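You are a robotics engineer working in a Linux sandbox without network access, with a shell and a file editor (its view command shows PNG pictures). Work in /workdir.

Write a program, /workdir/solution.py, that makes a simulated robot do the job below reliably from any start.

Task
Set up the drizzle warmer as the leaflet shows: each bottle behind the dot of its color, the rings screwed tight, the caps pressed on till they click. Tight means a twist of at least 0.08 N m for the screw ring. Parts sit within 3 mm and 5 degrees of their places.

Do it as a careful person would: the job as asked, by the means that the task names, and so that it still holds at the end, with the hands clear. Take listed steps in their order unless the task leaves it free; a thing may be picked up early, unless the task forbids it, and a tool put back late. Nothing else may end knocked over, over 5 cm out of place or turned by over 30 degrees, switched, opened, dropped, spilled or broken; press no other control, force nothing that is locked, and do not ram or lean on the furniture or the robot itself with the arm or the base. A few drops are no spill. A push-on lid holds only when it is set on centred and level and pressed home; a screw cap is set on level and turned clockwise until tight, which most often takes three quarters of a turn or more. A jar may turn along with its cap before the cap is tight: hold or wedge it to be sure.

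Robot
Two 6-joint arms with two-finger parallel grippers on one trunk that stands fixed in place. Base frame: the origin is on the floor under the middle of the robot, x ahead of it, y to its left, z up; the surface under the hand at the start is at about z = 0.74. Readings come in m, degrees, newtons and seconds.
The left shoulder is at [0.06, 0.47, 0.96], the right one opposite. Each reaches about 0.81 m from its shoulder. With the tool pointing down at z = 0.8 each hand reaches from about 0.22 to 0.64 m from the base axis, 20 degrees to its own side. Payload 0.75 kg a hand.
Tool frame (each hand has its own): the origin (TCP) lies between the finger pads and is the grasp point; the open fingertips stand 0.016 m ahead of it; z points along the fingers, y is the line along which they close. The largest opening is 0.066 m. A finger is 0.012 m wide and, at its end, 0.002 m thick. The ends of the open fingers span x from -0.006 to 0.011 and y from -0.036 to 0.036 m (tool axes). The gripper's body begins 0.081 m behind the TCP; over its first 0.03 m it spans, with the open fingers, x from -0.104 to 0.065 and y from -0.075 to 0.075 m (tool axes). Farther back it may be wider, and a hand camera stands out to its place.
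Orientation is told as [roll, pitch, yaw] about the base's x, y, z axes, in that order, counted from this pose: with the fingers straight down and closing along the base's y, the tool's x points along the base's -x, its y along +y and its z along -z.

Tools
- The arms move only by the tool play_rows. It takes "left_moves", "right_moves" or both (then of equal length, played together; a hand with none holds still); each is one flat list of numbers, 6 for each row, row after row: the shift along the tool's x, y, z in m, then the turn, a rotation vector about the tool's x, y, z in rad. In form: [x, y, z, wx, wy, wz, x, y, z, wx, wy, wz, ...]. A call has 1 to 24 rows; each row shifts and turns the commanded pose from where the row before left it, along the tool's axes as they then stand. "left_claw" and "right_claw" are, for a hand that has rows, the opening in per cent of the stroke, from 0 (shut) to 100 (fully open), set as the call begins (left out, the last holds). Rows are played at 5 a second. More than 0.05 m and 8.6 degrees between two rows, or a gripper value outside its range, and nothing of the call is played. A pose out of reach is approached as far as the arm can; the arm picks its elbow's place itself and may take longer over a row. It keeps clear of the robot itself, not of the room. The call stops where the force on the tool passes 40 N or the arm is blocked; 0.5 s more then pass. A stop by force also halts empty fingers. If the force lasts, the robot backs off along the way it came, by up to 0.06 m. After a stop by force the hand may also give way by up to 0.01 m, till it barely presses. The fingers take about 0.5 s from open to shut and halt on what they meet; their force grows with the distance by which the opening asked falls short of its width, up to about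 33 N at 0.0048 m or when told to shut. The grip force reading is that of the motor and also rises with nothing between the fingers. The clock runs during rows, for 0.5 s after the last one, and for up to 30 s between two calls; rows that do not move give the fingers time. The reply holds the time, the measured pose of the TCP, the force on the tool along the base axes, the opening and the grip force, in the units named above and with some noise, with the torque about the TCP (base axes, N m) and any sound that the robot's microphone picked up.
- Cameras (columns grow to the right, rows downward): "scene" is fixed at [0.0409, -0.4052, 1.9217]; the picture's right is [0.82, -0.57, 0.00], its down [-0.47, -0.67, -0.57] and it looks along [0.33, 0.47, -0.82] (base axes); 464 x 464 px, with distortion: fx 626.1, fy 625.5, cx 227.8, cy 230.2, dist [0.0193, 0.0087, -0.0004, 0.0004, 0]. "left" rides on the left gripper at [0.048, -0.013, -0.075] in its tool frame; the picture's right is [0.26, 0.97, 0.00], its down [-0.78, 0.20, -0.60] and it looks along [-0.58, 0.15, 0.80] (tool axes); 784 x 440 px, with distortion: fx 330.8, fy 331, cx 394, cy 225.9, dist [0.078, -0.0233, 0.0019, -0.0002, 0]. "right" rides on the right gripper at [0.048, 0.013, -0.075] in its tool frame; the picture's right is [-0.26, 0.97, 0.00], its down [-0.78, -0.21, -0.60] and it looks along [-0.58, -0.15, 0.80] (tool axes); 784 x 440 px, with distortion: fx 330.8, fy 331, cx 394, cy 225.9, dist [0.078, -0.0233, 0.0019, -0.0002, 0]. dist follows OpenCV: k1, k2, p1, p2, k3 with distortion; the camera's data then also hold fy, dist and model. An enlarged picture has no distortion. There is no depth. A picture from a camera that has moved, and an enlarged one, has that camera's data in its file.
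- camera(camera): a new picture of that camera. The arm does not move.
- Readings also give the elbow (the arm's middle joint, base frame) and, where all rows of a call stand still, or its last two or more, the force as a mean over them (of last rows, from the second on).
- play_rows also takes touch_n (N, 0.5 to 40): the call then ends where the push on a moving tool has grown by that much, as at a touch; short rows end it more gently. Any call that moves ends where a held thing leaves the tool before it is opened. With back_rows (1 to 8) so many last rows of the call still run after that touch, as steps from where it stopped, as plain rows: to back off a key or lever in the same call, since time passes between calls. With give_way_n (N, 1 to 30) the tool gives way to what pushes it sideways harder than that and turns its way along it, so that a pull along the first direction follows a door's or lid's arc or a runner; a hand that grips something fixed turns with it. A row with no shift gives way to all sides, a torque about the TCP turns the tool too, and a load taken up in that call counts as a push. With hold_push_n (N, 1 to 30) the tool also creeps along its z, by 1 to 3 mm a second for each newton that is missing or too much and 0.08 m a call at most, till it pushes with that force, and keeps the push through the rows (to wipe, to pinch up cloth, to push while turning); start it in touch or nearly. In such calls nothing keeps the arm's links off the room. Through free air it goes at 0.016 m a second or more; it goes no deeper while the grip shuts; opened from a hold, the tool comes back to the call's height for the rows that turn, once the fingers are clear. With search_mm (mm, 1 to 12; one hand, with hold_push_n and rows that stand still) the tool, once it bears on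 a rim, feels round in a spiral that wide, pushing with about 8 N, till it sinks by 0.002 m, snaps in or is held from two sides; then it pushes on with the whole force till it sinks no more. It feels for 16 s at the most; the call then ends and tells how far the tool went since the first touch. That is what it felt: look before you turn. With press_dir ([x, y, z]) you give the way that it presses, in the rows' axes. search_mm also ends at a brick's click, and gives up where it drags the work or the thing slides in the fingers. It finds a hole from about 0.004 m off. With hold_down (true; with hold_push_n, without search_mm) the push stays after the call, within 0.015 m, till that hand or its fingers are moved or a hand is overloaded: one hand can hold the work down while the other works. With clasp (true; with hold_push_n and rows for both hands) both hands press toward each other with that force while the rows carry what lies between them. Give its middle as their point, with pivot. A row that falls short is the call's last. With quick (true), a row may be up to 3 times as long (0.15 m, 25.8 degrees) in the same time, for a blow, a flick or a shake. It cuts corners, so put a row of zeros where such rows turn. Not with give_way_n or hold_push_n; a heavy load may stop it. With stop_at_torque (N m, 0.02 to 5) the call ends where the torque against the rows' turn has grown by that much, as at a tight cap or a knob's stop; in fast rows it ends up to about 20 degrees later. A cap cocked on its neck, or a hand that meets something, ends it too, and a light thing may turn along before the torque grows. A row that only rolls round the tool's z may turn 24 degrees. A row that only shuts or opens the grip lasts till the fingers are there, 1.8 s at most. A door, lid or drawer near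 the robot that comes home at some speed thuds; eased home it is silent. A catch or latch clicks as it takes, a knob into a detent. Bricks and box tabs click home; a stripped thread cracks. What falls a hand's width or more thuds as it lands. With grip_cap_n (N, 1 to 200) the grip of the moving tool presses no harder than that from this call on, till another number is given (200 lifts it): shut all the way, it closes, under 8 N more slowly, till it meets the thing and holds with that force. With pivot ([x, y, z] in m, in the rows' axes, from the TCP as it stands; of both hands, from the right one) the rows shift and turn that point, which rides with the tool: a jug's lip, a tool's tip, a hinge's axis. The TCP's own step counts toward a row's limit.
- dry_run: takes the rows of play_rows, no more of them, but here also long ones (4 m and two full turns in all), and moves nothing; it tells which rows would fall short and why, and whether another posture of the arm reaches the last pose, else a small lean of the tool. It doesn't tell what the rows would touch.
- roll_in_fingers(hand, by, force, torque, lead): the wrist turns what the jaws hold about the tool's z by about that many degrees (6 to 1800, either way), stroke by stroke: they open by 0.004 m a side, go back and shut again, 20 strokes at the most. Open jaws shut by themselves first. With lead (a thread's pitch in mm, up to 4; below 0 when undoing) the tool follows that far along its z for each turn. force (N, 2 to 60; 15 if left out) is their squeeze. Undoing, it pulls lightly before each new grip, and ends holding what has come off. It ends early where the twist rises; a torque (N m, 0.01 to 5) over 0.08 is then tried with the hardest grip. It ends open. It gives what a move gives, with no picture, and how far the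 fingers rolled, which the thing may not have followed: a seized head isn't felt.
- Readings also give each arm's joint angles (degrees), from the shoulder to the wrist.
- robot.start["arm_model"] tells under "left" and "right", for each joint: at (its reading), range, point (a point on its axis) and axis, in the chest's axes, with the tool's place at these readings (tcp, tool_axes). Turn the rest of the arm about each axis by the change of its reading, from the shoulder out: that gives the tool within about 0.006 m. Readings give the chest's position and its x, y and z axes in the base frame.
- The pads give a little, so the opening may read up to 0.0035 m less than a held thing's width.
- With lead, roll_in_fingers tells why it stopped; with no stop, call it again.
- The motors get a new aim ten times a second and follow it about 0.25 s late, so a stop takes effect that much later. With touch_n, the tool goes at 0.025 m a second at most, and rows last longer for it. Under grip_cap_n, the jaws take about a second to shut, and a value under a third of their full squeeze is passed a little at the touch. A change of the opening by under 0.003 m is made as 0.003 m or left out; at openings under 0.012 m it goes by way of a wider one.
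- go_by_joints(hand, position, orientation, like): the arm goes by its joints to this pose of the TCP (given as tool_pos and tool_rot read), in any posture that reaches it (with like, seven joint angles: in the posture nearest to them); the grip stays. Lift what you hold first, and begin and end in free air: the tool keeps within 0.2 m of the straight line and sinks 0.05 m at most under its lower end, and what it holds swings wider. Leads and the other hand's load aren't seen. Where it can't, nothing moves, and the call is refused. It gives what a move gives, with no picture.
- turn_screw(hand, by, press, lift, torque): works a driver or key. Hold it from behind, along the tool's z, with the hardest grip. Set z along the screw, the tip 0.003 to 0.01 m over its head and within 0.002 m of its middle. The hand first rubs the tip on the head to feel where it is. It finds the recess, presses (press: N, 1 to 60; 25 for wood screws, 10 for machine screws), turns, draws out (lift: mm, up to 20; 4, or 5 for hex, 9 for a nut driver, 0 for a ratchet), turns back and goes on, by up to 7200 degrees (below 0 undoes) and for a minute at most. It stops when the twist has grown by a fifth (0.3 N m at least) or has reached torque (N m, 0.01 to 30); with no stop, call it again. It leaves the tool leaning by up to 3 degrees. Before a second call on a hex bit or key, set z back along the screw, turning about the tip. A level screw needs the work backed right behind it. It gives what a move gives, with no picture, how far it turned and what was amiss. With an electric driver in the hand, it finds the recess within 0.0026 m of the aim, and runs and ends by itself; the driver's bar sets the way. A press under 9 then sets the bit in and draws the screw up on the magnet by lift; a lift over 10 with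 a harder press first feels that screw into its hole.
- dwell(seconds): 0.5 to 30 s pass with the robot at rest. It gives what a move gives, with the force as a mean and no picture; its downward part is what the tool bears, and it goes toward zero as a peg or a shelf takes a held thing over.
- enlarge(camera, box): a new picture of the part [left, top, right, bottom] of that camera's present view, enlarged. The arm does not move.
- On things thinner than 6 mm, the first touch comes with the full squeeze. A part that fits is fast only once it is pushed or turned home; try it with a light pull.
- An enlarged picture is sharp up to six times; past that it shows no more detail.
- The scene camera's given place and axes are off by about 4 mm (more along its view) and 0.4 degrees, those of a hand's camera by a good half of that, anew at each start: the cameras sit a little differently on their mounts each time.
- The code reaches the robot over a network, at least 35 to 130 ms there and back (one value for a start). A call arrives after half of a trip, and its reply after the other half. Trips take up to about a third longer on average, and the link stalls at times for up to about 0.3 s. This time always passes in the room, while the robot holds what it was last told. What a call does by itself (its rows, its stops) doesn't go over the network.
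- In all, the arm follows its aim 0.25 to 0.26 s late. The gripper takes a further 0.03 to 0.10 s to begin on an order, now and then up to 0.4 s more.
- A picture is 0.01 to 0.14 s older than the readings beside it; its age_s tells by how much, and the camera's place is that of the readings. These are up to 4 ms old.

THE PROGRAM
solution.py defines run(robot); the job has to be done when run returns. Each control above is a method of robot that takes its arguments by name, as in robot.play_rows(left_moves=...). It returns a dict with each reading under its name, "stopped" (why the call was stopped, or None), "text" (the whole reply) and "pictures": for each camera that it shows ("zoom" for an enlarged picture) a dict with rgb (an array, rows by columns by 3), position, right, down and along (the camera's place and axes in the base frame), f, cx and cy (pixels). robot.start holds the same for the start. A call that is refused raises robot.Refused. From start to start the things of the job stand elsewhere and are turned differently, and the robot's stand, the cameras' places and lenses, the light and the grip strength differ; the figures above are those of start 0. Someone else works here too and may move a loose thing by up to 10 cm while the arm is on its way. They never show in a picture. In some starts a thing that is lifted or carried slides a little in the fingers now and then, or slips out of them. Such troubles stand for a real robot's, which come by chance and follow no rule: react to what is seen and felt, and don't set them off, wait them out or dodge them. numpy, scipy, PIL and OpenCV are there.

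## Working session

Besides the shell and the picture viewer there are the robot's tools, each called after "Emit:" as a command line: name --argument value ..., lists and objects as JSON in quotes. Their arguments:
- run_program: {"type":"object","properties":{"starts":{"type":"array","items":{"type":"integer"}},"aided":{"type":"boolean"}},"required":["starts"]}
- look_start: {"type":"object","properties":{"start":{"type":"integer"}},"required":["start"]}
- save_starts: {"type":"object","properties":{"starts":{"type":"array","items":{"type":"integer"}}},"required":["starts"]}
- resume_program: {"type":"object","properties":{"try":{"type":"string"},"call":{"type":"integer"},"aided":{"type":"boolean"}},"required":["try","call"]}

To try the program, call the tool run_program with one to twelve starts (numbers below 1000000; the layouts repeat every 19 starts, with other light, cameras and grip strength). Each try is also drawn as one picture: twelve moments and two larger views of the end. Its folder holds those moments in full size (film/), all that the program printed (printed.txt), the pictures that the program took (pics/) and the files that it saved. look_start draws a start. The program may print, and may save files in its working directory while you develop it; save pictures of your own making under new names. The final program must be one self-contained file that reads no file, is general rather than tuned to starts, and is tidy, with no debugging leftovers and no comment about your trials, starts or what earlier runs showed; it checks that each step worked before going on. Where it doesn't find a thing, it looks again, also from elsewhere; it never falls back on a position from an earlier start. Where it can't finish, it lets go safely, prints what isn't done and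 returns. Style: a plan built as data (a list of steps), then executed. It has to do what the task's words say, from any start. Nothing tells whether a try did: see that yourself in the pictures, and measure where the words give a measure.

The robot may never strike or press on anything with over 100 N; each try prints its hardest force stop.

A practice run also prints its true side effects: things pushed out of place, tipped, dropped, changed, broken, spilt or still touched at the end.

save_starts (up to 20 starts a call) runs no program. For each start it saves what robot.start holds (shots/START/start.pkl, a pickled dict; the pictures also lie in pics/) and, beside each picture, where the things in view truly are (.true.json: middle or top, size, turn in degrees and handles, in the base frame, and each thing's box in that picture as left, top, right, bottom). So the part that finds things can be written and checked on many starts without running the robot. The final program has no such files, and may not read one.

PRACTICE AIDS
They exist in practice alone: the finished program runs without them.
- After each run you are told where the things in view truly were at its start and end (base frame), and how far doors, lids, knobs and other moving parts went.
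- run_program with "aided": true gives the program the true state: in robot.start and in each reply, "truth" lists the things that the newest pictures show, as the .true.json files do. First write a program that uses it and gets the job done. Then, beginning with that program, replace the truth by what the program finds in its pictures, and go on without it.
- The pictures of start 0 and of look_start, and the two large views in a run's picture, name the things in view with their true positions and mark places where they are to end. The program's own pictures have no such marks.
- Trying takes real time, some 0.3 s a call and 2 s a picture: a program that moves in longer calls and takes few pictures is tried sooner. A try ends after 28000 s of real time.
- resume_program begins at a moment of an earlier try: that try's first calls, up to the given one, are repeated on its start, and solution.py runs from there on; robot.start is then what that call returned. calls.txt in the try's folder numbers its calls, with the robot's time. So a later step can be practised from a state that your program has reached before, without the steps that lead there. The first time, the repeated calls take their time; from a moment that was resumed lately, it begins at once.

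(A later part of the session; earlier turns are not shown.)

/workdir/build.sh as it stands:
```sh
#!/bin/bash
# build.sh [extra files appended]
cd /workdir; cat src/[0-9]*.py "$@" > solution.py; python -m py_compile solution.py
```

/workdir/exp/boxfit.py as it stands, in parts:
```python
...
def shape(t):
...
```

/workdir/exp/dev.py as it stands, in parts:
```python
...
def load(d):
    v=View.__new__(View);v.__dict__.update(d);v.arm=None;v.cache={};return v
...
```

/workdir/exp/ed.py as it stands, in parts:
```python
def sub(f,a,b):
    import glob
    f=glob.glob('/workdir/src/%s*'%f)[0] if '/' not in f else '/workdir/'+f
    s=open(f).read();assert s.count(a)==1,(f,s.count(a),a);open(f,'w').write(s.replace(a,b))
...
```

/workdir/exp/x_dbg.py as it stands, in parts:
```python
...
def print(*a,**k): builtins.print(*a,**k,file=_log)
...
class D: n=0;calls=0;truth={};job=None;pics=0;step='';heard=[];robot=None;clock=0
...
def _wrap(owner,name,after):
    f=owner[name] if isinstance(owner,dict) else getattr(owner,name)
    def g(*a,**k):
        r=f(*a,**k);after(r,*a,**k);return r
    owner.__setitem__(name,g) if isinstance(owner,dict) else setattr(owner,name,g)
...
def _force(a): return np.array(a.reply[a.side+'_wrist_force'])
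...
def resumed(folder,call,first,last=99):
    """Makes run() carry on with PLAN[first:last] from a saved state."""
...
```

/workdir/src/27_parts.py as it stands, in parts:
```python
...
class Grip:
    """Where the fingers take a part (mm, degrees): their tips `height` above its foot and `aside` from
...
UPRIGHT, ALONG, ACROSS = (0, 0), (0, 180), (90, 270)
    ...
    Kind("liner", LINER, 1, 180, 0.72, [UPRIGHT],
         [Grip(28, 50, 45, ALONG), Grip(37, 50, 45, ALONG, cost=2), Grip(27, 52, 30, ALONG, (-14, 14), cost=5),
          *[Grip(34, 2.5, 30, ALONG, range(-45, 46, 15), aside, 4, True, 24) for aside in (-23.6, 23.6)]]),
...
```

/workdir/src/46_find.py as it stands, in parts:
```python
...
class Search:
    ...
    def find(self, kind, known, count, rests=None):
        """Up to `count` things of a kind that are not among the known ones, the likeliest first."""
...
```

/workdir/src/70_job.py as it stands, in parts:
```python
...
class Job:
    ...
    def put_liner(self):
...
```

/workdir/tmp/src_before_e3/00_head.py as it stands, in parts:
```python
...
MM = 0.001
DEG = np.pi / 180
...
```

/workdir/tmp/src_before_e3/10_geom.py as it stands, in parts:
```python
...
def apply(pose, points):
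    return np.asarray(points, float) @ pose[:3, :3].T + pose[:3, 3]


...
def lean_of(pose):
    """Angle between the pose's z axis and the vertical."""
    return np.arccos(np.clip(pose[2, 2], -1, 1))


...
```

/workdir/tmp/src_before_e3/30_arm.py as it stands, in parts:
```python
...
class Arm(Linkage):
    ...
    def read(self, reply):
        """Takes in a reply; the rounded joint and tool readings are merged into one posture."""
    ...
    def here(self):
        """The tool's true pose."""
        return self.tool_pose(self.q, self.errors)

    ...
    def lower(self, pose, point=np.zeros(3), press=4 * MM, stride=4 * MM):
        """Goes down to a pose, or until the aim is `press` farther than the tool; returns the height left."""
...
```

```bash
cd /workdir && ls runs | tail -5; sed -n 1,140p runs/060*/log.txt | cut -c1-220
```

```text
059_start33
059_start34
059_start35
059_start36
060_start21
  take liner left [ 469.0  209.5  762.6] lean 0 pitch 7 * cost 6.8 -> seat call 524
    f1 take liner sup 0.93 sh 0.63 d [ 0.2  1.1  0.2] [ 0.0  0.0  0.1]
    took 50.9 off [ 0.2  0.0  0.0]
    f2 check_hold liner sup 0.47 sh 0.67 d [-0.3  0.5 -1.0] [ 0.9  0.6 -0.1]
    f3 check_hold liner sup 0.90 sh 0.67 d [-0.2  0.3  0.2] [-0.0 -1.9 -0.7]
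    f4 check_hold liner sup 0.93 sh 0.67 d [-0.8  0.1 -0.2] [ 0.3 -0.5 -1.0]
    f5 check_hold liner sup 0.95 sh 0.67 d [-1.5 -0.2 -0.5] [ 0.7  0.9 -1.3]
    f6 check_hold liner sup 0.96 sh 0.67 d [-2.4 -0.3 -0.9] [ 1.1  2.7 -1.6]
    f7 check_hold liner sup 0.33 sh 0.67 d [-1.0  1.4 -1.1] [ 2.8  0.9 -0.3]
    f8 check_hold liner sup 0.39 sh 0.67 d [-1.4  1.5 -1.4] [ 3.1  1.9 -0.6]
    f9 sight warmer sup 0.95 sh 0.31 d [-0.5  0.2 -0.1] [ 0.0  0.0 -0.1]
    ! 546 left stopped (left hand): the force on the tool passed its limit at 40 N (the readings are from
      546 q [-26.4  57.3  39.2  -6.7  69.8  78.2] aim-q [ -0.1 -10.0  11.8  -0.7 -12.7   1.0] at [-0.5 -5.9  9.1] [ 2.6 -0.5 -0.5] F [-23.2  10.6  -1.8] ['stops so far: 1, the hardest at 40 N', 'stopped (left hand): the 
      547 q [-26.4  50.0  51.0  -7.1  57.5  79.0] aim-q [-0.1 -2.7 -0.0 -0.3 -0.5  0.2] at [  1.9   5.9  29.0] [10.1 -2.3  0.0] F [ 26.6 -12.9  -4.4] ['stops so far: 1, the hardest at 40 N']
      548 q [-26.4  50.1  53.0  -7.4  56.4  79.2] aim-q [-0.1 -1.2  0.3  0.0 -0.5  0.0] at [  1.5   0.3  17.3] [ 9.2 -2.3  0.1] F [ 8.5 -4.4  0.1] ['stops so far: 1, the hardest at 40 N']
      549 q [-26.4  50.3  54.2  -7.6  54.6  79.5] aim-q [-0.1 -0.5 -0.2  0.1 -0.4 -0.1] at [ 1.7  0.2  9.0] [ 9.5 -2.4 -0.0] F [ 3.1 -1.8  3.0] ['stops so far: 1, the hardest at 40 N']
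      550 q [-26.4  49.9  51.9  -7.2  56.8  79.2] aim-q [-0.2 -2.7 -1.1 -0.1  0.2 -0.1] at [  2.0   4.7  25.8] [10.1 -2.4 -0.1] F [ 2.9 -1.0 -9.8] ['stops so far: 1, the hardest at 40 N']
      551 q [-26.4  50.0  52.8  -7.4  56.3  79.2] aim-q [-0.2 -1.2  0.2  0.1 -0.6 -0.2] at [  1.9   1.6  19.8] [ 9.6 -2.4  0.0] F [ 9.7 -4.2  1.0] ['stops so far: 1, the hardest at 40 N']
      552 q [-26.4  50.2  54.0  -7.3  54.5  79.3] aim-q [-0.1 -0.5 -0.2 -0.1 -0.3 -0.0] at [  1.5   2.5  12.1] [10.0 -2.3  0.1] F [ 3.3 -1.7  3.8] ['stops so far: 1, the hardest at 40 N']
      553 q [-26.4  49.9  52.0  -7.4  56.8  79.2] aim-q [-0.2 -2.6 -1.2 -0.0  0.2 -0.1] at [  2.8   4.1  25.8] [10.0 -2.5 -0.0] F [  1.3  -1.3 -10.3] ['stops so far: 1, the hardest at 40 N']
      554 q [-26.4  49.9  53.0  -7.5  56.1  79.2] aim-q [-0.1 -1.1 -0.1  0.1 -0.3 -0.1] at [  2.8   1.4  19.6] [ 9.6 -2.5  0.1] F [ 8.3 -3.6  0.8] ['stops so far: 1, the hardest at 40 N']
      555 q [-26.4  50.2  54.1  -7.5  54.3  79.2] aim-q [-0.1 -0.4 -0.4 -0.1 -0.1  0.1] at [  2.3   2.4  12.0] [10.1 -2.5  0.2] F [ 3.4 -1.0  3.5] ['stops so far: 1, the hardest at 40 N']
      556 q [-26.5  49.8  52.1  -7.4  56.7  79.2] aim-q [-0.1 -2.6 -1.3 -0.1  0.2 -0.0] at [  3.3   3.8  25.6] [10.0 -2.5 -0.1] F [ 2.4 -0.4 -9.3] ['stops so far: 1, the hardest at 40 N']
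      557 q [-26.5  49.9  52.9  -7.3  56.2  79.2] aim-q [-0.1 -1.2  0.1 -0.2 -0.5  0.0] at [  2.4   1.6  19.8] [ 9.7 -2.3 -0.1] F [ 9.4 -4.4  2.9] ['stops so far: 1, the hardest at 40 N']
      558 q [-26.5  50.7  54.7  -7.4  53.3  79.5] aim-q [-0.1 -0.4 -0.5 -0.3 -0.0  0.0] at [ 1.8  1.9  3.7] [10.0 -2.3 -0.0] F [ 3.0 -1.2  3.5] ['stops so far: 1, the hardest at 40 N']
      559 q [-26.4  64.4  28.1  -6.4  76.0  77.0] aim-q [ 0.4  0.7 -3.4 -0.3  2.2 -0.1] at [ 0.4 -2.3 -7.5] [ 0.4  0.1 -0.0] F [-20.9   8.4  -2.4] ["left joints allow a turn about the tool's z of: [90.0, -250.0]", 'stops
      560 q [-26.3  66.5  24.9  -6.4  77.5  76.9] aim-q [ 0.2  0.5 -2.7 -0.2  1.3 -0.2] at [ -0.0  -1.1 -12.9] [-0.0  0.1  0.0] F [-23.0  10.4   0.4] ["left joints allow a turn about the tool's z of: [90.0, -250.0]", 'st
    tip_in [ -1.1   0.3 -12.9] [ 0.1 -0.0  0.0] F [-23.0  10.4   0.4]
    lower miss [ 0.5 -0.1 -7.5] F [-22.4   9.8   8.5]
    f10 check_hold liner sup 0.58 sh 0.67 d [ 0.3 -0.1 -0.5] [-0.4 -1.4  0.1]
    f11 check_hold liner sup 0.65 sh 0.67 d [-0.1  0.0 -0.9] [-0.1 -0.2 -0.2]
    f12 check_hold liner sup 0.91 sh 0.67 d [-0.2  0.3 -1.3] [ 0.2  0.5 -0.4]
    f13 check_hold liner sup 0.96 sh 0.67 d [-0.5 -0.1 -1.7] [ 0.4  1.3 -0.8]
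    f14 sight warmer sup 0.96 sh 0.35 d [ 0.1  0.5  0.1] [ 0.0  0.0  0.2]
      567 q [-25.9  56.2  37.5  -8.3  70.6  78.8] aim-q [-0.0 -2.8  0.1 -0.1 -0.5 -0.1] at [  3.2   5.1  30.0] [10.5 -2.5 -0.3] F [ 31.8 -15.2  -2.7] ['stops so far: 1, the hardest at 40 N']
      568 q [-25.9  56.2  40.4  -8.2  68.9  78.7] aim-q [-0.0 -1.2 -0.6 -0.3 -0.0  0.0] at [ 1.0 -0.5 14.4] [ 9.4 -2.1 -0.0] F [-10.9   5.9  -2.3] ['stops so far: 1, the hardest at 40 N']
      569 q [-25.9  56.3  41.3  -8.4  67.2  78.9] aim-q [-0.0 -0.4 -0.9 -0.1  0.4 -0.1] at [ 2.1  1.3  8.6] [ 9.9 -2.4  0.0] F [ 5.1 -3.7  2.2] ['stops so far: 1, the hardest at 40 N']
      570 q [-25.9  56.1  37.8  -8.2  70.6  78.5] aim-q [-0.0 -2.7 -0.9 -0.3  0.0  0.2] at [  2.4   4.1  29.4] [10.2 -2.4 -0.0] F [ 0.7  0.0 -9.1] ['stops so far: 1, the hardest at 40 N']
      571 q [-25.9  56.3  39.1  -8.3  69.7  78.6] aim-q [-0.0 -1.2 -0.0 -0.2 -0.3  0.0] at [  2.3   1.7  20.6] [ 9.7 -2.3 -0.0] F [12.9 -6.3  1.3] ['stops so far: 1, the hardest at 40 N']
      572 q [-25.9  56.5  40.0  -8.5  68.3  78.8] aim-q [ 0.0 -0.5 -0.3 -0.1 -0.1  0.0] at [  3.0   2.5  14.1] [10.0 -2.5  0.0] F [ 3.4 -1.9  2.8] ['stops so far: 1, the hardest at 40 N']
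      573 q [-25.9  56.1  38.6  -8.4  69.9  78.6] aim-q [-0.0 -2.7 -1.3 -0.1  0.4  0.1] at [  2.9   3.4  25.6] [10.2 -2.5 -0.0] F [ 2.8 -1.3 -8.2] ['stops so far: 1, the hardest at 40 N']
      574 q [-25.9  56.2  39.4  -8.3  69.5  78.6] aim-q [-0.0 -1.3  0.0 -0.2 -0.4  0.1] at [  1.8   0.8  18.9] [ 9.6 -2.3  0.0] F [12.9 -6.3  1.0] ['stops so far: 1, the hardest at 40 N']
      575 q [-25.9  56.3  40.7  -8.3  67.7  78.8] aim-q [ 0.0 -0.4 -0.6 -0.3  0.2  0.1] at [  2.0   2.6  12.2] [10.1 -2.3  0.0] F [ 5.7 -3.0  2.3] ['stops so far: 1, the hardest at 40 N']
      576 q [-25.9  56.0  38.5  -8.5  70.1  78.8] aim-q [ 0.0 -2.9 -0.7 -0.1 -0.2 -0.0] at [  3.6   2.8  26.6] [10.1 -2.6 -0.3] F [ 4.1 -2.9 -9.3] ['stops so far: 1, the hardest at 40 N']
      577 q [-25.9  56.0  39.8  -8.6  69.2  79.0] aim-q [ 0.0 -1.3  0.2  0.0 -0.5 -0.2] at [  3.3   0.7  19.4] [ 9.7 -2.6 -0.3] F [11.5 -5.4  1.0] ['stops so far: 1, the hardest at 40 N']
      578 q [-25.8  56.5  41.8  -8.5  66.4  79.0] aim-q [-0.0 -0.1 -1.0 -0.2  0.3  0.0] at [ 2.3  2.0  5.0] [10.1 -2.5  0.0] F [ 4.8 -1.3  2.6] ['stops so far: 1, the hardest at 40 N']
      579 q [-25.5  67.8  14.6  -7.6  89.5  76.3] aim-q [ 0.1  3.4 -3.0 -0.4  1.2 -0.2] at [-6.5 -9.8 24.8] [ 3.1 -0.4  0.2] F [-22.2  10.3  13.0] ["left joints allow a turn about the tool's z of: [90.0, -250.0]", 'stops
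      580 q [-25.8  67.8  16.6  -7.7  87.7  76.4] aim-q [-0.1  4.1 -5.0 -0.3  2.1 -0.3] at [ -2.5 -10.7  14.1] [ 2.8 -0.5  0.0] F [-31.3  14.9  11.9] ["left joints allow a turn about the tool's z of: [90.0, -250.0]", 'st
    tip_in [-9.9  4.8 14.1] [-1.1 -2.6  0.0] F [-31.3  14.9  11.9]
    f15 check_hold liner sup 0.95 sh 0.67 d [ 0.1  0.3 -0.9] [ 0.5 -0.2  0.2]
    f16 sight warmer sup 0.85 sh 0.28 d [-4.9  1.5 -0.2] [ 0.0  0.0 -0.1]
      586 q [-25.7  54.4  40.7  -9.1  69.2  79.8] aim-q [-0.0 -3.0  0.3 -0.0 -0.7 -0.3] at [  3.6   6.0  31.2] [10.5 -2.6 -0.5] F [ 31.7 -14.6  -3.2] ['stops so far: 1, the hardest at 40 N']
      587 q [-25.7  54.4  44.0  -8.9  67.0  79.6] aim-q [-0.0 -1.4 -0.8 -0.2  0.3 -0.1] at [ 1.3 -0.0 12.9] [ 9.4 -2.2 -0.0] F [16.1 -7.8 -1.4] ['stops so far: 1, the hardest at 40 N']
      588 q [-25.7  54.5  44.7  -9.2  65.8  79.9] aim-q [-0.0 -0.5 -0.8  0.0  0.2 -0.2] at [ 2.4  1.5  9.6] [ 9.9 -2.5 -0.1] F [ 6.4 -3.0  2.5] ['stops so far: 1, the hardest at 40 N']
      589 q [-25.7  53.8  42.4  -9.1  68.2  79.6] aim-q [-0.0 -2.4 -1.7  0.0  0.6 -0.3] at [  3.1   3.7  28.2] [10.3 -2.6 -0.2] F [ 2.8 -1.3 -8.9] ['stops so far: 1, the hardest at 40 N']
      590 q [-25.7  54.0  43.4  -8.9  67.6  79.3] aim-q [-0.0 -0.9 -0.5 -0.2  0.0  0.1] at [  1.7   1.6  21.3] [ 9.9 -2.3  0.2] F [10.2 -4.4  2.0] ['stops so far: 1, the hardest at 40 N']
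      591 q [-25.7  54.6  44.2  -9.1  66.5  79.3] aim-q [-0.1 -0.6 -0.7 -0.1 -0.2  0.3] at [  1.8   0.6  10.4] [ 9.5 -2.4  0.4] F [-17.3   8.2  -1.2] ['stops so far: 1, the hardest at 40 N']
      592 q [-25.7  54.1  41.6  -9.1  68.7  79.6] aim-q [-0.1 -2.8 -0.9 -0.1 -0.1  0.0] at [  3.4   4.8  29.7] [10.4 -2.6 -0.3] F [ 2.2 -0.9 -8.5] ['stops so far: 1, the hardest at 40 N']
      593 q [-25.7  54.2  42.7  -9.1  67.8  79.7] aim-q [-0.1 -1.3  0.2 -0.1 -0.4 -0.0] at [  2.5   3.4  22.3] [10.1 -2.4 -0.2] F [ 6.8 -3.8  0.1] ['stops so far: 1, the hardest at 40 N']
      594 q [-25.7  54.3  44.0  -9.0  66.1  79.9] aim-q [-0.1 -0.5 -0.5 -0.2 -0.1 -0.0] at [  2.3   3.7  14.7] [10.4 -2.4 -0.2] F [ 5.3 -3.3  3.0] ['stops so far: 1, the hardest at 40 N']
      595 q [-25.8  53.8  42.6  -9.2  67.8  79.7] aim-q [-0.1 -2.5 -1.8 -0.0  0.8 -0.1] at [  3.8   4.4  27.4] [10.5 -2.7 -0.2] F [ 2.6 -0.2 -9.1] ['stops so far: 1, the hardest at 40 N']
      596 q [-25.7  53.9  43.6  -9.1  67.3  79.7] aim-q [-0.1 -0.9 -0.6 -0.1  0.1 -0.1] at [  2.6   1.6  20.9] [10.0 -2.5 -0.1] F [10.4 -5.0  0.8] ['stops so far: 1, the hardest at 40 N']
      597 q [-25.8  54.8  44.0  -9.0  66.6  79.7] aim-q [-0.0 -0.9 -0.4 -0.3 -0.5  0.1] at [ 2.0  0.3  9.1] [ 9.4 -2.2 -0.1] F [-23.5  10.3  -1.4] ['stops so far: 1, the hardest at 40 N']
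    settle left [ 1.5 -1.2  2.5]
      598 q [-25.8  54.1  41.8  -8.8  68.5  79.3] aim-q [-0.0 -2.9 -0.5 -0.5 -0.3  0.4] at [  2.6   4.8  28.9] [10.4 -2.4 -0.0] F [ 1.6 -0.3 -8.0] ['stops so far: 1, the hardest at 40 N']
      599 q [-25.8  54.1  43.9  -9.0  67.1  79.5] aim-q [-0.0 -1.4 -0.4 -0.2 -0.1  0.2] at [  2.2   0.9  17.3] [ 9.8 -2.3  0.0] F [14.4 -7.6 -0.5] ['stops so far: 1, the hardest at 40 N']
      600 q [-25.8  54.8  44.6  -9.3  65.1  79.8] aim-q [-0.0 -0.5 -0.3 -0.1 -0.1  0.1] at [ 3.4  3.5  6.8] [10.3 -2.6  0.1] F [ 3.7 -2.0  3.0] ['stops so far: 1, the hardest at 40 N']
      601 q [-25.4  67.7  15.0  -8.3  89.3  76.9] aim-q [ 0.1  3.5 -3.5 -0.2  1.4 -0.5] at [-3.7 -5.9 22.7] [ 2.8 -0.5 -0.1] F [-27.6  13.8  13.3] ["left joints allow a turn about the tool's z of: [90.0, -250.0]", 'stops
    ! 602 left stopped in row 6 (left hand): the force on the tool passed its limit at 40 N (the readings
      602 q [-25.3  67.6  20.2  -8.4  85.3  77.1] aim-q [-0.5  4.3 -8.7 -0.2  4.6 -0.7] at [-5.3 -7.9 -3.4] [ 1.8 -0.3  0.4] F [19.7 -8.7 -2.6] ["left joints allow a turn about the tool's z of: [90.0, -250.0]", 'stops so
    tip_in [-6.5  6.9 -3.4] [-0.7 -1.6  0.4] F [19.7 -8.7 -2.6]
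    f17 check_hold liner sup 0.59 sh 0.67 d [ 0.4 -0.9 -2.0] [-0.9  0.3 -0.1]
    f18 check_hold liner sup 0.97 sh 0.67 d [-1.5 -7.6 -5.3] [-4.8  1.1  0.3]
    f19 sight warmer sup 0.98 sh 0.29 d [-8.4  3.9 -0.2] [ 0.0  0.0  0.8]
      608 q [-27.1  51.3  44.6  -3.3  68.7  75.7] aim-q [-0.1 -2.7  0.4 -0.2 -0.4  0.2] at [  2.6   9.1  35.1] [11.1 -2.6  0.2] F [ 27.4 -13.9  -2.5] ['stops so far: 2, the hardest at 40 N']
      609 q [-27.1  51.3  47.1  -3.5  67.5  75.7] aim-q [-0.1 -1.1  0.0 -0.0 -0.4  0.2] at [  1.5   1.6  20.6] [ 9.7 -2.4  0.3] F [10.4 -3.7  1.7] ['stops so far: 2, the hardest at 40 N']
      610 q [-27.1  51.6  48.1  -3.6  65.8  75.9] aim-q [-0.1 -0.4 -0.3  0.1 -0.1  0.1] at [  2.3   3.0  13.5] [10.1 -2.6  0.2] F [ 3.7 -2.7  3.7] ['stops so far: 2, the hardest at 40 N']
      611 q [-27.1  51.3  46.2  -3.5  68.1  76.1] aim-q [-0.2 -2.9 -0.8  0.0 -0.2 -0.1] at [  2.2   4.1  26.3] [10.2 -2.5 -0.1] F [ 3.1 -0.4 -9.1] ['stops so far: 2, the hardest at 40 N']
      612 q [-27.2  51.2  47.7  -3.3  66.9  76.0] aim-q [-0.1 -1.2 -0.1 -0.1 -0.2 -0.0] at [  1.4   1.6  18.4] [ 9.9 -2.3 -0.1] F [13.3 -5.0  0.3] ['stops so far: 2, the hardest at 40 N']
      613 q [-27.2  51.9  49.1  -3.5  64.6  76.0] aim-q [-0.1 -0.3 -0.6  0.0  0.0  0.0] at [ 2.5  2.5  5.2] [10.1 -2.5  0.0] F [ 3.6 -2.4  3.3] ['stops so far: 2, the hardest at 40 N']
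      614 q [-26.9  67.8  16.7  -3.5  90.0  75.3] aim-q [ 0.1  2.7 -5.1 -0.2  2.5 -0.4] at [-1.9 -4.6  5.7] [ 1.5 -0.3 -0.1] F [-9.1  4.3  5.7] ["left joints allow a turn about the tool's z of: [100.0, -250.0]", 'stops s
      615 q [-26.8  67.8  14.8  -3.5  90.4  75.2] aim-q [-0.1  3.3 -3.2 -0.1  1.3 -0.2] at [-0.8  1.0 16.0] [ 2.9 -0.7  0.0] F [-16.4   8.4  13.5] ["left joints allow a turn about the tool's z of: [100.0, -250.0]", 'stop
    tip_in [  1.1   0.6  16.0] [-1.3 -2.7  0.0] F [-16.4   8.4  13.5]
    f20 check_hold liner sup 0.82 sh 0.67 d [ 0.1 -0.1 -0.4] [-0.4  0.1  0.0]
    f21 sight warmer sup 0.97 sh 0.31 d [-4.3  2.3 -0.2] [ 0.0  0.0  0.2]
      621 q [-27.1  49.8  47.5  -3.1  67.5  75.6] aim-q [-0.2 -2.6  0.0  0.1 -0.3 -0.1] at [  2.3   8.8  34.6] [10.9 -2.8  0.1] F [ 27.5 -13.2  -2.6] ['stops so far: 2, the hardest at 40 N']
      622 q [-27.2  49.8  49.7  -3.0  66.4  75.5] aim-q [-0.1 -1.0  0.0 -0.0 -0.4 -0.0] at [  1.2   2.5  22.0] [ 9.9 -2.4  0.1] F [ 8.7 -4.0  2.1] ['stops so far: 2, the hardest at 40 N']
      623 q [-27.2  50.0  51.0  -3.0  64.5  75.5] aim-q [-0.1 -0.3 -0.6 -0.1  0.2  0.1] at [  1.3   3.3  13.4] [10.3 -2.5  0.2] F [ 3.0 -0.6  3.5] ['stops so far: 2, the hardest at 40 N']
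      624 q [-27.3  50.0  47.9  -3.0  67.8  75.6] aim-q [-0.2 -2.6 -0.6 -0.1 -0.3 -0.0] at [  2.9   4.6  29.6] [10.1 -2.5 -0.1] F [-1.1  1.2 -8.1] ['stops so far: 2, the hardest at 40 N']
      625 q [-27.4  50.1  49.4  -2.9  66.7  75.6] aim-q [-0.1 -1.1  0.2 -0.2 -0.4 -0.0] at [  2.4   1.7  20.5] [ 9.7 -2.3 -0.2] F [ 9.0 -4.1  0.6] ['stops so far: 2, the hardest at 40 N']
      626 q [-27.4  50.6  50.1  -3.0  65.5  75.6] aim-q [-0.1 -0.6  0.1 -0.1 -0.6 -0.0] at [  3.0   1.6  12.1] [ 9.6 -2.3 -0.2] F [ 3.4 -2.2  3.0] ['stops so far: 2, the hardest at 40 N']
      627 q [-27.4  49.9  48.7  -2.9  67.0  75.5] aim-q [-0.0 -2.9 -0.7 -0.2 -0.1  0.0] at [  3.6   4.3  26.3] [10.2 -2.4 -0.2] F [ 1.2 -1.7 -9.1] ['stops so far: 2, the hardest at 40 N']
      628 q [-27.4  50.0  50.1  -3.0  66.2  75.5] aim-q [-0.0 -1.4  0.0 -0.1 -0.5  0.0] at [  3.0   0.2  17.4] [ 9.5 -2.3 -0.1] F [10.9 -6.2  1.0] ['stops so far: 2, the hardest at 40 N']
      629 q [-27.4  50.9  51.7  -3.0  63.7  75.7] aim-q [-0.0 -0.6 -0.6 -0.1 -0.1 -0.1] at [ 2.8  0.4  1.2] [ 9.6 -2.3 -0.2] F [-10.7   5.8   1.2] ['stops so far: 2, the hardest at 40 N']
      630 q [-27.0  67.8  17.1  -3.1  90.0  75.2] aim-q [ 0.3  2.6 -5.5 -0.2  2.7 -0.3] at [-1.4 -1.0  3.4] [ 1.2 -0.2 -0.2] F [-21.5  10.8   4.9] ["left joints allow a turn about the tool's z of: [100.0, -250.0]", 'stop
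      631 q [-26.9  67.8  15.3  -3.1  90.2  75.0] aim-q [-0.2  3.3 -3.7 -0.1  1.7 -0.3] at [-0.8  4.9 12.8] [ 2.7 -0.6  0.1] F [-19.6  10.5  11.2] ["left joints allow a turn about the tool's z of: [100.0, -250.0]", 'stop
    tip_in [ 5.0 -0.2 12.8] [-1.2 -2.5  0.1] F [-19.6  10.5  11.2]
Traceback (most recent call last):
  File "solution.py", line 2933, in run
    if callable(first): first(job)
                        ~~~~~^^^^^
  File "solution.py", line 2949, in <lambda>
    resumed('059_start21',524,lambda job: job.put_liner())
                                          ~~~~~~~~~~~~~^^
  File "solution.py", line 2465, in put_liner
    raise Setback("the liner does not go into the well")
<run_path>.Setback: the liner does not go into the well

calls 632 clock 756.9 real 95
```

```bash
cd /workdir && cat exp/x_dbg.py | cut -c1-260; cat exp/ed.py
```

```text
# ======== development diagnostics (not part of the final program) ========
import pickle, time, traceback
np.set_printoptions(precision=1,suppress=True,linewidth=220,floatmode='fixed',sign=' ')
import builtins
_log=open('log.txt','a',buffering=1)
def print(*a,**k): builtins.print(*a,**k,file=_log)
traceback.print_exc=lambda: print(traceback.format_exc())
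class D: n=0;calls=0;truth={};job=None;pics=0;step='';heard=[];robot=None;clock=0
def _draw(fit,label):
    for o in fit.outlines[:2]:
        im=o.view.rgb.copy();gap,clear=o.nearest_edges(3);near=np.hypot(.7,.1*MM*o.view.scale(fit.pose[:3,3]))
        for s,g,c in zip(o.spots,gap,clear): cv2.circle(im,tuple((s*8).round().astype(int).tolist()),10,(0,255,0) if abs(g)<1.5*near and c>.4 else (255,0,0),-1,cv2.LINE_AA,3)
        cv2.putText(im,'%d %s %.2f'%(D.n,label,fit.support),(4,20),0,.7,(255,255,0),2)
        cv2.imwrite('f%03d_%s%s.jpg'%(D.n,label,'' if o is fit.outlines[0] else '_b'),im[...,::-1],[1,85])
_Fit=Fit
class Fit(_Fit):
    def __init__(self,shape,pose,views,freedom,others=(),coarse=True):
        import sys;who=sys._getframe(1).f_code.co_name;who=sys._getframe(1).f_code.co_qualname.split('.')[0] if who[0]=='<' and 'check_hold' in sys._getframe(1).f_code.co_qualname else who;_Fit.__init__(self,shape,pose,views,freedom,others,coarse)
        if who in('find','fitted','landmark_tracks','take_stock','sight_fingers'): return
        D.n+=1;name=[k for k,v in globals().items() if v is shape][0].lower();d=difference(self.pose,pose)
        print('    f%d %s %s sup %.2f sh %.2f d'%(D.n,who,name,self.support,self.share),d[:3]/MM,d[3:]/DEG);_draw(self,who+'_'+name)
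        if self.support<.5 or D.keep: pickle.dump(dict(name=name,pose=pose,freedom=freedom,views=[{k:x for k,x in v.__dict__.items() if k not in('arm','cache')} for v in views],others=[([k for k,v in globals().items() if v is s][0],p) for s,p in others]),open(
D.keep=False;D.limit=4000;D.more=900
def truths(p,r=.02):
    for t in D.truth or []:
        m=t.get('centre')
        if m is not None and norm(np.array(m[:2])-p[:2])<r: print('      TRUE',t['name'],t['centre'],t['yaw'],t['tilt'])
def _wrap(owner,name,after):
    f=owner[name] if isinstance(owner,dict) else getattr(owner,name)
    def g(*a,**k):
        r=f(*a,**k);after(r,*a,**k);return r
    owner.__setitem__(name,g) if isinstance(owner,dict) else setattr(owner,name,g)
def _note(a): return [l[:200] for l in a.reply['text'].split('\n') if not l.strip().startswith(('left_','right_','chest','clock'))]
def _force(a): return np.array(a.reply[a.side+'_wrist_force'])
def _read(r,a,reply):
    if reply is a.robot.start: return
    D.calls+=1;D.clock=reply['clock'];extra=[l for l in reply['text'].split('\n') if 'heard' in l]
    if (reply['stopped'] and 'torque' not in reply['stopped']) or extra: print('    !',D.robot.n,a.side,(reply['stopped'] or '')[:90],*extra)
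_wrap(Arm,'read',_read)
_wrap(Arm,'settle',lambda r,a,pose,top,point=np.zeros(3),tolerance=.6*MM,afresh=True:norm(a.miss(pose,point))>tolerance and print('    settle left',a.miss(pose,point)/MM))
_wrap(Arm,'drop',lambda r,a,pose,top:norm(a.miss(pose,FINGERTIP))>4*MM and print('    drop miss',a.miss(pose,FINGERTIP)/MM))
_wrap(Arm,'lower',lambda r,a,pose,point=np.zeros(3),*x,**k:print('    lower miss',a.miss(pose,point)/MM,'F',_force(a)))
_take=take
def take(w,m):
    print('  take',m.thing.kind.name,m.arm.side,m.thing.middle/MM,'lean %.0f pitch %.0f'%(lean_of(m.thing.pose)/DEG,m.hold.pitch/DEG),'*'*(m.hold.grip.cost>0),'cost %.1f'%m.cost,'->',m.station[:3,3]/MM if m.station is not None else 'seat','call',D.robot.n)
    try: _take(w,m)
    except Setback: print('    opening %.1f'%(m.arm.opening/MM));raise
    print('    took %.1f'%(m.arm.opening/MM),'off',(m.arm.load.hold-inverse(m.final.tool))[:3,3]/MM)
_wrap(globals(),'set_on',lambda r,a,pose,deep,att:print('    set_on',(a.load.thing.pose-pose)[:3,3]/MM,'F',_force(a)))
_wrap(globals(),'tip_in',lambda r,a,rim,*x:print('    tip_in',difference(a.load.thing.pose,rim)[:3]/MM,difference(a.load.thing.pose,rim)[3:]/DEG,'F',_force(a)))
def _turned(r,j,poses,*s,**k):
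    a=j.world.arms[0];e=a.miss(poses[-1],Z*.011)/MM
    print(' %d%s:%.2f'%(len(poses),'s'*len(k),a.twist),e if norm(e)>2 else '',end='' if r else 'STOP')
_wrap(Job,'turn_through',_turned)
_wrap(Job,'screw_ring',lambda r,j,s,b:print(' turned %.0f'%(j.turned[s]/DEG)))
_wrap(globals(),'press_home',lambda r,a,goal:print('    pressed',r,a.miss(goal,FINGERTIP)/MM,'over',(a.here-a.aim)[:3,3]/MM,_force(a)))
_wrap(Job,'look_over',lambda r,j,slot:(print('    yaw %.1f of %.1f'%(r[1]/DEG,yaw_of(j.one('cover').pose)/DEG)),truths(j.stacks[slot]['bottle'].middle)))
def _keep(views,name): pickle.dump(dict(views=[dict({k:x for k,x in v.__dict__.items() if k not in('arm','cache')},tint=v.arm.table_tint) for v in views],truth=D.truth),open(name,'wb'))
_wrap(World,'examine',lambda r,*a,**k:setattr(D,'views',r))
_wrap(World,'inspect',lambda r,w,t,p:r or _keep(D.views,'inspect_%d.pkl'%D.robot.n))
_wrap(World,'inspect',lambda r,w,t,p:print('  inspect',t.kind.name,p/MM,r,t.middle/MM,'lean %.0f'%(lean_of(t.pose)/DEG)))
_wrap(World,'take_stock',lambda r,w,v:print('  stock',' '.join('%s%d'%(t.kind.name[:3],t.support*100) for t in w.things),'wall %.3f'%w.wall))
_wrap(Search,'find',lambda r,s,k,*a:s.grid is not AREA and print('    find',k.name,[(round(t.support,2),round(lean_of(t.pose)/DEG)) for t in r]))
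import fcntl,ctypes,gc,resource
def _locked(owner,name):
    f=getattr(owner,name)
    def g(*a,**k):
        if D.lock: return f(*a,**k)
        D.lock=open('/workdir/tmp/heavy.lock');fcntl.flock(D.lock,fcntl.LOCK_EX)
        try: return f(*a,**k)
        finally:
            for v in a[1]: v.cache.clear()
            edge_directions.cache_clear();gc.collect();ctypes.CDLL('libc.so.6').malloc_trim(0);D.lock.close();D.lock=None
    setattr(owner,name,g)
D.lock=None;_locked(World,'take_stock');cv2.setNumThreads(1)
_attempt=attempt
def _save(job,name):
    names={id(t):i for i,t in enumerate(job.world.things)}
    pickle.dump(dict(arms=[dict({k:v for k,v in a.__dict__.items() if k not in('robot','lens','reply','load','lag','drop_lag')},lags=[{k:v for k,v in l.__dict__.items() if k!='linkage'} for l in(a.lag,a.drop_lag)],lens_data=dict(f=a.lens.focal[0],fy=a.lens.foc
        world={k:getattr(job.world,k) for k in('wall','clutter','table')},stacks=[{k:names[id(t)] for k,t in s.items()} for s in job.stacks],job=dict(turned=job.turned),n=D.n),open(name,'wb'))
def attempt(job,step):
    def action(*a):
        try: step.action(*a)
        except Setback: raise
        except Exception: traceback.print_exc();raise
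    return _attempt(job,step._replace(action=action))
class Limit(BaseException): pass
class Counter:
    def __init__(s,r): s.r=r;s.n=0;s.start=r.start;s.Refused=r.Refused
    def __getattr__(s,k):
        f=getattr(s.r,k)
        def g(**a):
            s.n+=1
            try: r=f(**a)
            except s.Refused as e: print('    REFUSED',k,str(e)[:200]);raise
            if r.get('truth'): D.truth=r['truth']
            if s.n>D.limit: raise Limit('call limit')
            return r
        return g
_run=run
def run(robot):
    D.robot=Counter(robot);t=time.time()
    try: _run(D.robot)
    except BaseException: traceback.print_exc()
    print('calls',D.robot.n,'clock',D.clock,'real %.0f'%(time.time()-t));builtins.print(open('log.txt').read().split('\n')[-3][:150])
def restore(robot,name,start):
    """Job from a saved state (for resume_program)."""
    S=pickle.load(open(name,'rb'));S0=pickle.load(open('/workdir/shots/%d/start.pkl'%(start%19),'rb'))
    job=Job.__new__(Job);w=job.world=World.__new__(World);w.__dict__.update(S['world']);w.arms=[];D.n=S['n']
    for d in S['arms']:
        a=Arm.__new__(Arm);a.__dict__.update(d);a.robot=robot;a.load=None;a.mirror=1 if a.side=='left' else -1;a.shunned=d.get('shunned',[]);a.reply=robot.start
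        pic=dict(rgb=np.zeros((*a.picture_size[::-1],3),np.uint8),**d['lens_data']) if 'lens_data' in d else S0['pictures'][a.side]
        a.lag,a.drop_lag=Lag(a),Lag(a,DROP_BIAS)
        for l,s in zip((a.lag,a.drop_lag),d.get('lags',[])): l.__dict__.update(s)
        a.lens=View(pic,a);w.arms.append(a)
    w.things=[]
    for d in S['things']:
        t=Thing(KINDS[d['kind']],d['pose']);t.__dict__.update(dict(d,kind=KINDS[d['kind']]));w.things.append(t)
    job.stacks=[{k:w.things[i] for k,i in s.items()} for s in S['stacks']]
    job.turned=[0.]*4;job.drawn=False
    for k,v in S.get('job',{}).items(): setattr(job,k,v)
    return job
def resumed(folder,call,first,last=99):
    """Makes run() carry on with PLAN[first:last] from a saved state."""
    global run
    def run(robot):
        global Job
        D.robot=Counter(robot);D.robot.n=call;D.limit=call+D.more;t=time.time()
        job=restore(D.robot,'/workdir/runs/%s/state_%d.pkl'%(folder,call),int(folder.split('start')[1]))
        try:
            if callable(first): first(job)
            else: work_off(job,PLAN[first:last])
        except BaseException: traceback.print_exc()
        print('calls',D.robot.n,'clock',D.clock,'real %.0f'%(time.time()-t))
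def sub(f,a,b):
    import glob
    f=glob.glob('/workdir/src/%s*'%f)[0] if '/' not in f else '/workdir/'+f
    s=open(f).read();assert s.count(a)==1,(f,s.count(a),a);open(f,'w').write(s.replace(a,b))
def cut(f,a,b,new):
    """replace from the start of a up to (not including) b"""
    import glob
    f=glob.glob('/workdir/src/%s*'%f)[0] if '/' not in f else '/workdir/'+f
    s=open(f).read();assert s.count(a)==1,(f,s.count(a),a);i=s.index(a);j=s.index(b,i+1) if b else len(s);open(f,'w').write(s[:i]+new+s[j:])
```

```bash
cd /workdir && grep -n -A14 "== 2 " runs/059_start21/log.txt | cut -c1-200 | head -30; grep -n "take liner\|tip_in\|== 3\|liner into" runs/059_start21/log.txt | head -20 | cut -c1-200; for f in runs/05[5-9]_start*; do echo $f $(grep -h "take liner .* seat" $f/log.txt | head -1 | cut -c1-100); done | awk '{print $1,$4,$(NF-9),$(NF-8),$(NF-7),$(NF-6),$(NF-5),$(NF-4)}'
```

```text
37:== 2 liner into the well call 524 t 639 cpu 166 mem 282
38-  take liner left [ 469.0  209.5  762.6] lean 0 pitch 7 * cost 6.8 -> seat call 524
39-    f1 take liner sup 0.91 sh 0.62 d [ 0.2  0.7  0.2] [ 0.0  0.0 -0.0]
40-    took 50.6 off [ 0.2  0.0 -0.3]
41-    f2 check_hold liner sup 0.53 sh 0.67 d [ 0.2  0.4 -0.5] [ 0.6 -1.9  0.2]
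42-    f3 check_hold liner sup 0.65 sh 0.67 d [-0.3  0.3 -0.2] [ 0.7 -1.7 -0.2]
43-    f4 check_hold liner sup 0.75 sh 0.67 d [-0.8  0.2 -0.5] [ 0.7 -0.5 -0.7]
44-    f5 check_hold liner sup 0.95 sh 0.67 d [-1.1  0.1 -1.0] [ 0.6  0.6 -1.3]
45-    f6 check_hold liner sup 0.92 sh 0.67 d [-2.3  0.0 -0.4] [ 1.4  1.6 -1.2]
46-    f7 check_hold liner sup 0.51 sh 0.67 d [-1.2  1.3 -1.7] [ 2.8  1.6 -0.4]
47-    f8 check_hold liner sup 0.46 sh 0.67 d [-1.0  1.7 -1.9] [ 3.4  1.8 -0.3]
48-    f9 sight warmer sup 0.94 sh 0.29 d [-0.2  0.3 -0.0] [ 0.0  0.0 -0.1]
49-    drop miss [ 1.6 -1.3  4.1]
50-    settle left [-0.9 -0.7 -0.9]
51-    tip_in [ 3.2 -1.7 -2.0] [-0.4 -0.9 -0.0] F [-18.2   9.3   9.0]
--
74:== 2 liner into the well call 662 t 790 cpu 169 mem 309
75-  take liner left [ 469.2  210.1  762.8] lean 0 pitch 0 * cost 6.0 -> seat call 662
76-    f22 take liner sup 0.92 sh 0.63 d [ 2.2 -1.4  0.2] [ 0.0 -0.0 -0.0]
77-    took 50.9 off [-0.4  0.0  0.1]
78-    f23 check_hold liner sup 0.92 sh 0.66 d [ 1.9 -0.1 -1.2] [-1.0 -4.7  0.0]
79-    f24 check_hold liner sup 0.95 sh 0.66 d [ 1.3 -0.5 -1.5] [-0.8 -3.3  0.0]
80-    f25 check_hold liner sup 0.96 sh 0.66 d [ 0.4 -0.6 -1.8] [-0.4 -1.7  0.0]
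81-    f26 check_hold liner sup 0.97 sh 0.66 d [-0.5 -0.7 -2.0] [-0.0  0.2  0.0]
82-    f27 check_hold liner sup 0.90 sh 0.66 d [-0.4 -0.9 -2.6] [ 0.1  0.8  0.1]
83-    f28 check_hold liner sup 0.36 sh 0.66 d [ 0.0 -0.2 -3.1] [ 0.3  1.0  0.1]
84-    f29 check_hold liner sup 0.61 sh 0.66 d [ 0.1  0.1 -2.0] [ 0.3  0.1  0.3]
85-    f30 sight warmer sup 0.96 sh 0.28 d [-3.1  2.2 -0.1] [ 0.0  0.0  0.1]
86-    tip_in [ -0.7   0.2 -11.9] [ 0.2  0.1 -0.1] F [-26.5  15.0  -0.8]
87-    lower miss [ 0.6  0.8  0.3] F [ 0.8 -0.4  5.8]
37:== 2 liner into the well call 524 t 639 cpu 166 mem 282
38:  take liner left [ 469.0  209.5  762.6] lean 0 pitch 7 * cost 6.8 -> seat call 524
39:    f1 take liner sup 0.91 sh 0.62 d [ 0.2  0.7  0.2] [ 0.0  0.0 -0.0]
51:    tip_in [ 3.2 -1.7 -2.0] [-0.4 -0.9 -0.0] F [-18.2   9.3   9.0]
60:    tip_in [-10.5   4.3  19.0] [-1.5 -3.3 -0.4] F [-25.3  12.3  10.1]
64:    tip_in [-4.3  3.2 17.3] [-1.3 -2.9  0.1] F [-28.7  14.0  13.4]
68:    tip_in [  1.2   0.2  15.6] [-1.2 -2.8  0.0] F [-30.0  14.0  12.3]
71:    tip_in [ 1.4 -0.4  9.2] [-0.9 -2.1  0.1] F [-30.0  14.6   8.5]
72:liner into the well: the liner does not go into the well
74:== 2 liner into the well call 662 t 790 cpu 169 mem 309
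75:  take liner left [ 469.2  210.1  762.8] lean 0 pitch 0 * cost 6.0 -> seat call 662
76:    f22 take liner sup 0.92 sh 0.63 d [ 2.2 -1.4  0.2] [ 0.0 -0.0 -0.0]
86:    tip_in [ -0.7   0.2 -11.9] [ 0.2  0.1 -0.1] F [-26.5  15.0  -0.8]
93:== 3 cover onto the liner call 701 t 827 cpu 170 mem 318
99:    tip_in [ 1.3 -1.2 -4.5] [-0.1 -0.3  0.1] F [ 4.2 -1.6 -1.1]
110:    tip_in [ -0.0   1.4 -12.2] [ 0.2  0.1  0.0] F [-19.8   7.8  -2.1]
119:    tip_in [ 3.1 -0.2 -7.0] [-0.2 -0.6 -0.0] F [-3.8  1.7  2.7]
128:    tip_in [ 2.6 -0.1 -9.8] [-0.1 -0.6  0.1] F [-13.5   7.1   0.1]
138:    tip_in [ 3.8 -1.2 -8.2] [-0.3 -0.7 -0.0] F [-5.1  3.3  1.4]
runs/055_start20 left lean 0 pitch 0 cost 0.5
runs/055_start21 left solution.py src start0 tmp cost 6.8
runs/055_start22 left lean 0 pitch 0 cost 0.3
runs/055_start23 left lean 0 pitch 0 cost 0.2
runs/055_start25 left lean 0 pitch 7 cost 1.5
runs/055_start28 left lean 0 pitch 0 cost 0.2
runs/055_start29 left lean 0 pitch 0 cost 0.3
runs/055_start31 left lean 0 pitch 0 cost 0.3
runs/055_start32 left lean 0 pitch 7 cost 4.1
runs/055_start34 left lean 0 pitch 30 cost 5.6
runs/055_start35 left lean 0 pitch 0 cost 0.4
runs/055_start36 left lean 0 pitch 0 cost 0.3grep: runs/056_start34/log.txt: No such file or directory
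awk: cmd. line:1: (FILENAME=- FNR=13) fatal: attempt to access field -8
grep: runs/057_start34/log.txt: No such file or directory
```

```bash
cd /workdir && cat > exp/x_r.py <<'EOF'
D.more=200
def _v(r,a,reply):
    if a.load:
        t=[t for t in reply.get('truth') or [] if t['name'].lower().find(a.load.thing.kind.name)>=0]
        p=a.here@a.load.hold
        print('      %d'%D.robot.n,'q',a.q[1:3]/DEG,'open %.1f'%(a.opening/MM),'tool tilt %.1f'%(np.arccos(-a.here[2,2])/DEG),'lean %.1f'%(lean_of(p)/DEG),'z %.1f'%(apply(p,Z*a.load.thing.kind.shape.height/2)[2]/MM),[(x['tilt'],x['centre']) for x in t],'F',_force(a))
_wrap(Arm,'read',_v)
resumed('059_start21',524,lambda job: job.put_liner())
EOF
python - <<'EOF'
exec(open('exp/ed.py').read())
sub('27','Grip(27, 52, 30, ALONG, (-14, 14), cost=5)','Grip(29, 53, 30, ALONG, (-20, 20), cost=5)')
EOF
./build.sh exp/x_dbg.py exp/x_r.py
```

```text
(no output)
```

Emit:
resume_program --try "059_start21" --call 524 --aided true

```text
start 21: the program ran to its end; ended at 658 s after 17 calls; force stops 0; side effects: ww liner is still touched; picture: runs/061_start21/film.png
truly, at the start (base frame, m): drizzle warmer middle [0.611, 0.174, 0.765], turned -103.0 degrees; warmer liner middle [0.474, 0.207, 0.763], turned -93.0 degrees; warmer cover middle [0.361, 0.216, 0.746], turned -84.0 degrees; pink candy bottle middle [0.512, 0.404, 0.795], turned -82.0 degrees; piping nozzle middle [0.544, -0.175, 0.756], turned 97.0 degrees; white candy bottle middle [0.416, 0.409, 0.795], turned -77.0 degrees; piping nozzle middle [0.329, -0.038, 0.756], turned 142.0 degrees; chocolate bottle middle [0.457, 0.471, 0.795], turned -85.0 degrees; piping nozzle middle [0.443, 0.052, 0.756], turned -176.0 degrees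; blue candy bottle middle [0.337, 0.392, 0.795], turned -88.0 degrees; piping nozzle middle [0.652, -0.077, 0.756], turned -81.0 degrees; candy thermometer middle [0.43, 0.535, 0.749], turned -72.0 degrees; screw ring middle [0.357, 0.022, 0.747], turned -79.0 degrees; tip cap middle [0.486, -0.209, 0.749], turned -74.0 degrees; screw ring middle [0.414, -0.035, 0.747], turned -79.0 degrees; tip cap middle [0.448, -0.17, 0.749], turned -90.0 degrees
truly, at the end (base frame, m): drizzle warmer middle [0.611, 0.174, 0.765], turned -103.0 degrees; warmer liner middle [0.474, 0.207, 0.763], turned -93.0 degrees; warmer cover middle [0.361, 0.216, 0.746], turned -84.0 degrees; pink candy bottle middle [0.512, 0.404, 0.795], turned -82.0 degrees; piping nozzle middle [0.544, -0.175, 0.756], turned 97.0 degrees; white candy bottle middle [0.416, 0.409, 0.795], turned -77.0 degrees; piping nozzle middle [0.329, -0.038, 0.756], turned 142.0 degrees; chocolate bottle middle [0.457, 0.471, 0.795], turned -85.0 degrees; piping nozzle middle [0.443, 0.052, 0.756], turned -176.0 degrees; blue candy bottle middle [0.337, 0.392, 0.795], turned -88.0 degrees; piping nozzle middle [0.652, -0.077, 0.756], turned -81.0 degrees; screw ring middle [0.357, 0.022, 0.747], turned -79.0 degrees; tip cap middle [0.486, -0.209, 0.749], turned -74.0 degrees; screw ring middle [0.414, -0.035, 0.747], turned -79.0 degrees; tip cap middle [0.448, -0.17, 0.749], turned -90.0 degrees; screw ring middle [0.47, -0.028, 0.747], turned -113.0 degrees
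```

```bash
cd /workdir && sed -n 1,110p runs/061*/log.txt | cut -c1-200
```

```text
  take liner left [ 469.0  209.5  762.6] lean 0 pitch 0 * cost 6.3 -> seat call 524
    f1 take liner sup 0.97 sh 0.63 d [ 0.1  0.7  0.3] [ 0.0  0.0  0.1]
    opening 55.0
Traceback (most recent call last):
  File "solution.py", line 2933, in run
    if callable(first): first(job)
                        ~~~~~^^^^^
  File "solution.py", line 2944, in <lambda>
    resumed('059_start21',524,lambda job: job.put_liner())
                                          ~~~~~~~~~~~~~^^
  File "solution.py", line 2452, in put_liner
    arm = bring(world, world.all("liner"), above_seat, 0.04, world.all("warmer"))
  File "solution.py", line 2202, in bring
    take(world, move)
    ~~~~^^^^^^^^^^^^^
  File "solution.py", line 2847, in take
    try: _take(w,m)
         ~~~~~^^^^^
  File "solution.py", line 2134, in take
    raise Setback(f"the fingers did not {'close on' if arrived else 'get down beside'} the {kind.name}")
<run_path>.Setback: the fingers did not close on the liner

calls 541 clock 657.8 real 10
```

```bash
cd /workdir && python - <<'EOF'
exec(open('exp/ed.py').read())
sub('27','Grip(29, 53, 30, ALONG, (-20, 20), cost=5)','Grip(29, 54.5, 30, ALONG, (-20, 20), cost=5)')
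EOF
./build.sh exp/x_dbg.py exp/x_r.py
```

```text
(no output)
```

Emit:
resume_program --try "059_start21" --call 524 --aided true

```text
start 21: the program ran to its end; ended at 685 s after 45 calls; force stops 1, the hardest at 40 N; side effects: none; picture: runs/062_start21/film.png
truly, at the start (base frame, m): drizzle warmer middle [0.611, 0.174, 0.765], turned -103.0 degrees; warmer liner middle [0.474, 0.207, 0.763], turned -93.0 degrees; warmer cover middle [0.361, 0.216, 0.746], turned -84.0 degrees; pink candy bottle middle [0.512, 0.404, 0.795], turned -82.0 degrees; piping nozzle middle [0.544, -0.175, 0.756], turned 97.0 degrees; white candy bottle middle [0.416, 0.409, 0.795], turned -77.0 degrees; piping nozzle middle [0.329, -0.038, 0.756], turned 142.0 degrees; chocolate bottle middle [0.457, 0.471, 0.795], turned -85.0 degrees; piping nozzle middle [0.443, 0.052, 0.756], turned -176.0 degrees; blue candy bottle middle [0.337, 0.392, 0.795], turned -88.0 degrees; piping nozzle middle [0.652, -0.077, 0.756], turned -81.0 degrees; candy thermometer middle [0.43, 0.535, 0.749], turned -72.0 degrees; screw ring middle [0.357, 0.022, 0.747], turned -79.0 degrees; tip cap middle [0.486, -0.209, 0.749], turned -74.0 degrees; screw ring middle [0.414, -0.035, 0.747], turned -79.0 degrees; tip cap middle [0.448, -0.17, 0.749], turned -90.0 degrees
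truly, at the end (base frame, m): drizzle warmer middle [0.611, 0.174, 0.765], turned -103.0 degrees; warmer liner middle [0.624, 0.171, 0.779], turned -103.0 degrees; warmer cover middle [0.361, 0.216, 0.746], turned -84.0 degrees; pink candy bottle middle [0.512, 0.404, 0.795], turned -82.0 degrees; piping nozzle middle [0.544, -0.175, 0.756], turned 97.0 degrees; white candy bottle middle [0.416, 0.409, 0.795], turned -77.0 degrees; piping nozzle middle [0.329, -0.038, 0.756], turned 142.0 degrees; chocolate bottle middle [0.457, 0.471, 0.795], turned -85.0 degrees; piping nozzle middle [0.443, 0.052, 0.756], turned -176.0 degrees; blue candy bottle middle [0.337, 0.392, 0.795], turned -88.0 degrees; piping nozzle middle [0.652, -0.077, 0.756], turned -81.0 degrees; candy thermometer middle [0.43, 0.535, 0.749], turned -72.0 degrees; screw ring middle [0.357, 0.022, 0.747], turned -79.0 degrees; tip cap middle [0.486, -0.209, 0.749], turned -74.0 degrees; screw ring middle [0.414, -0.035, 0.747], turned -79.0 degrees; tip cap middle [0.448, -0.17, 0.749], turned -90.0 degrees
```

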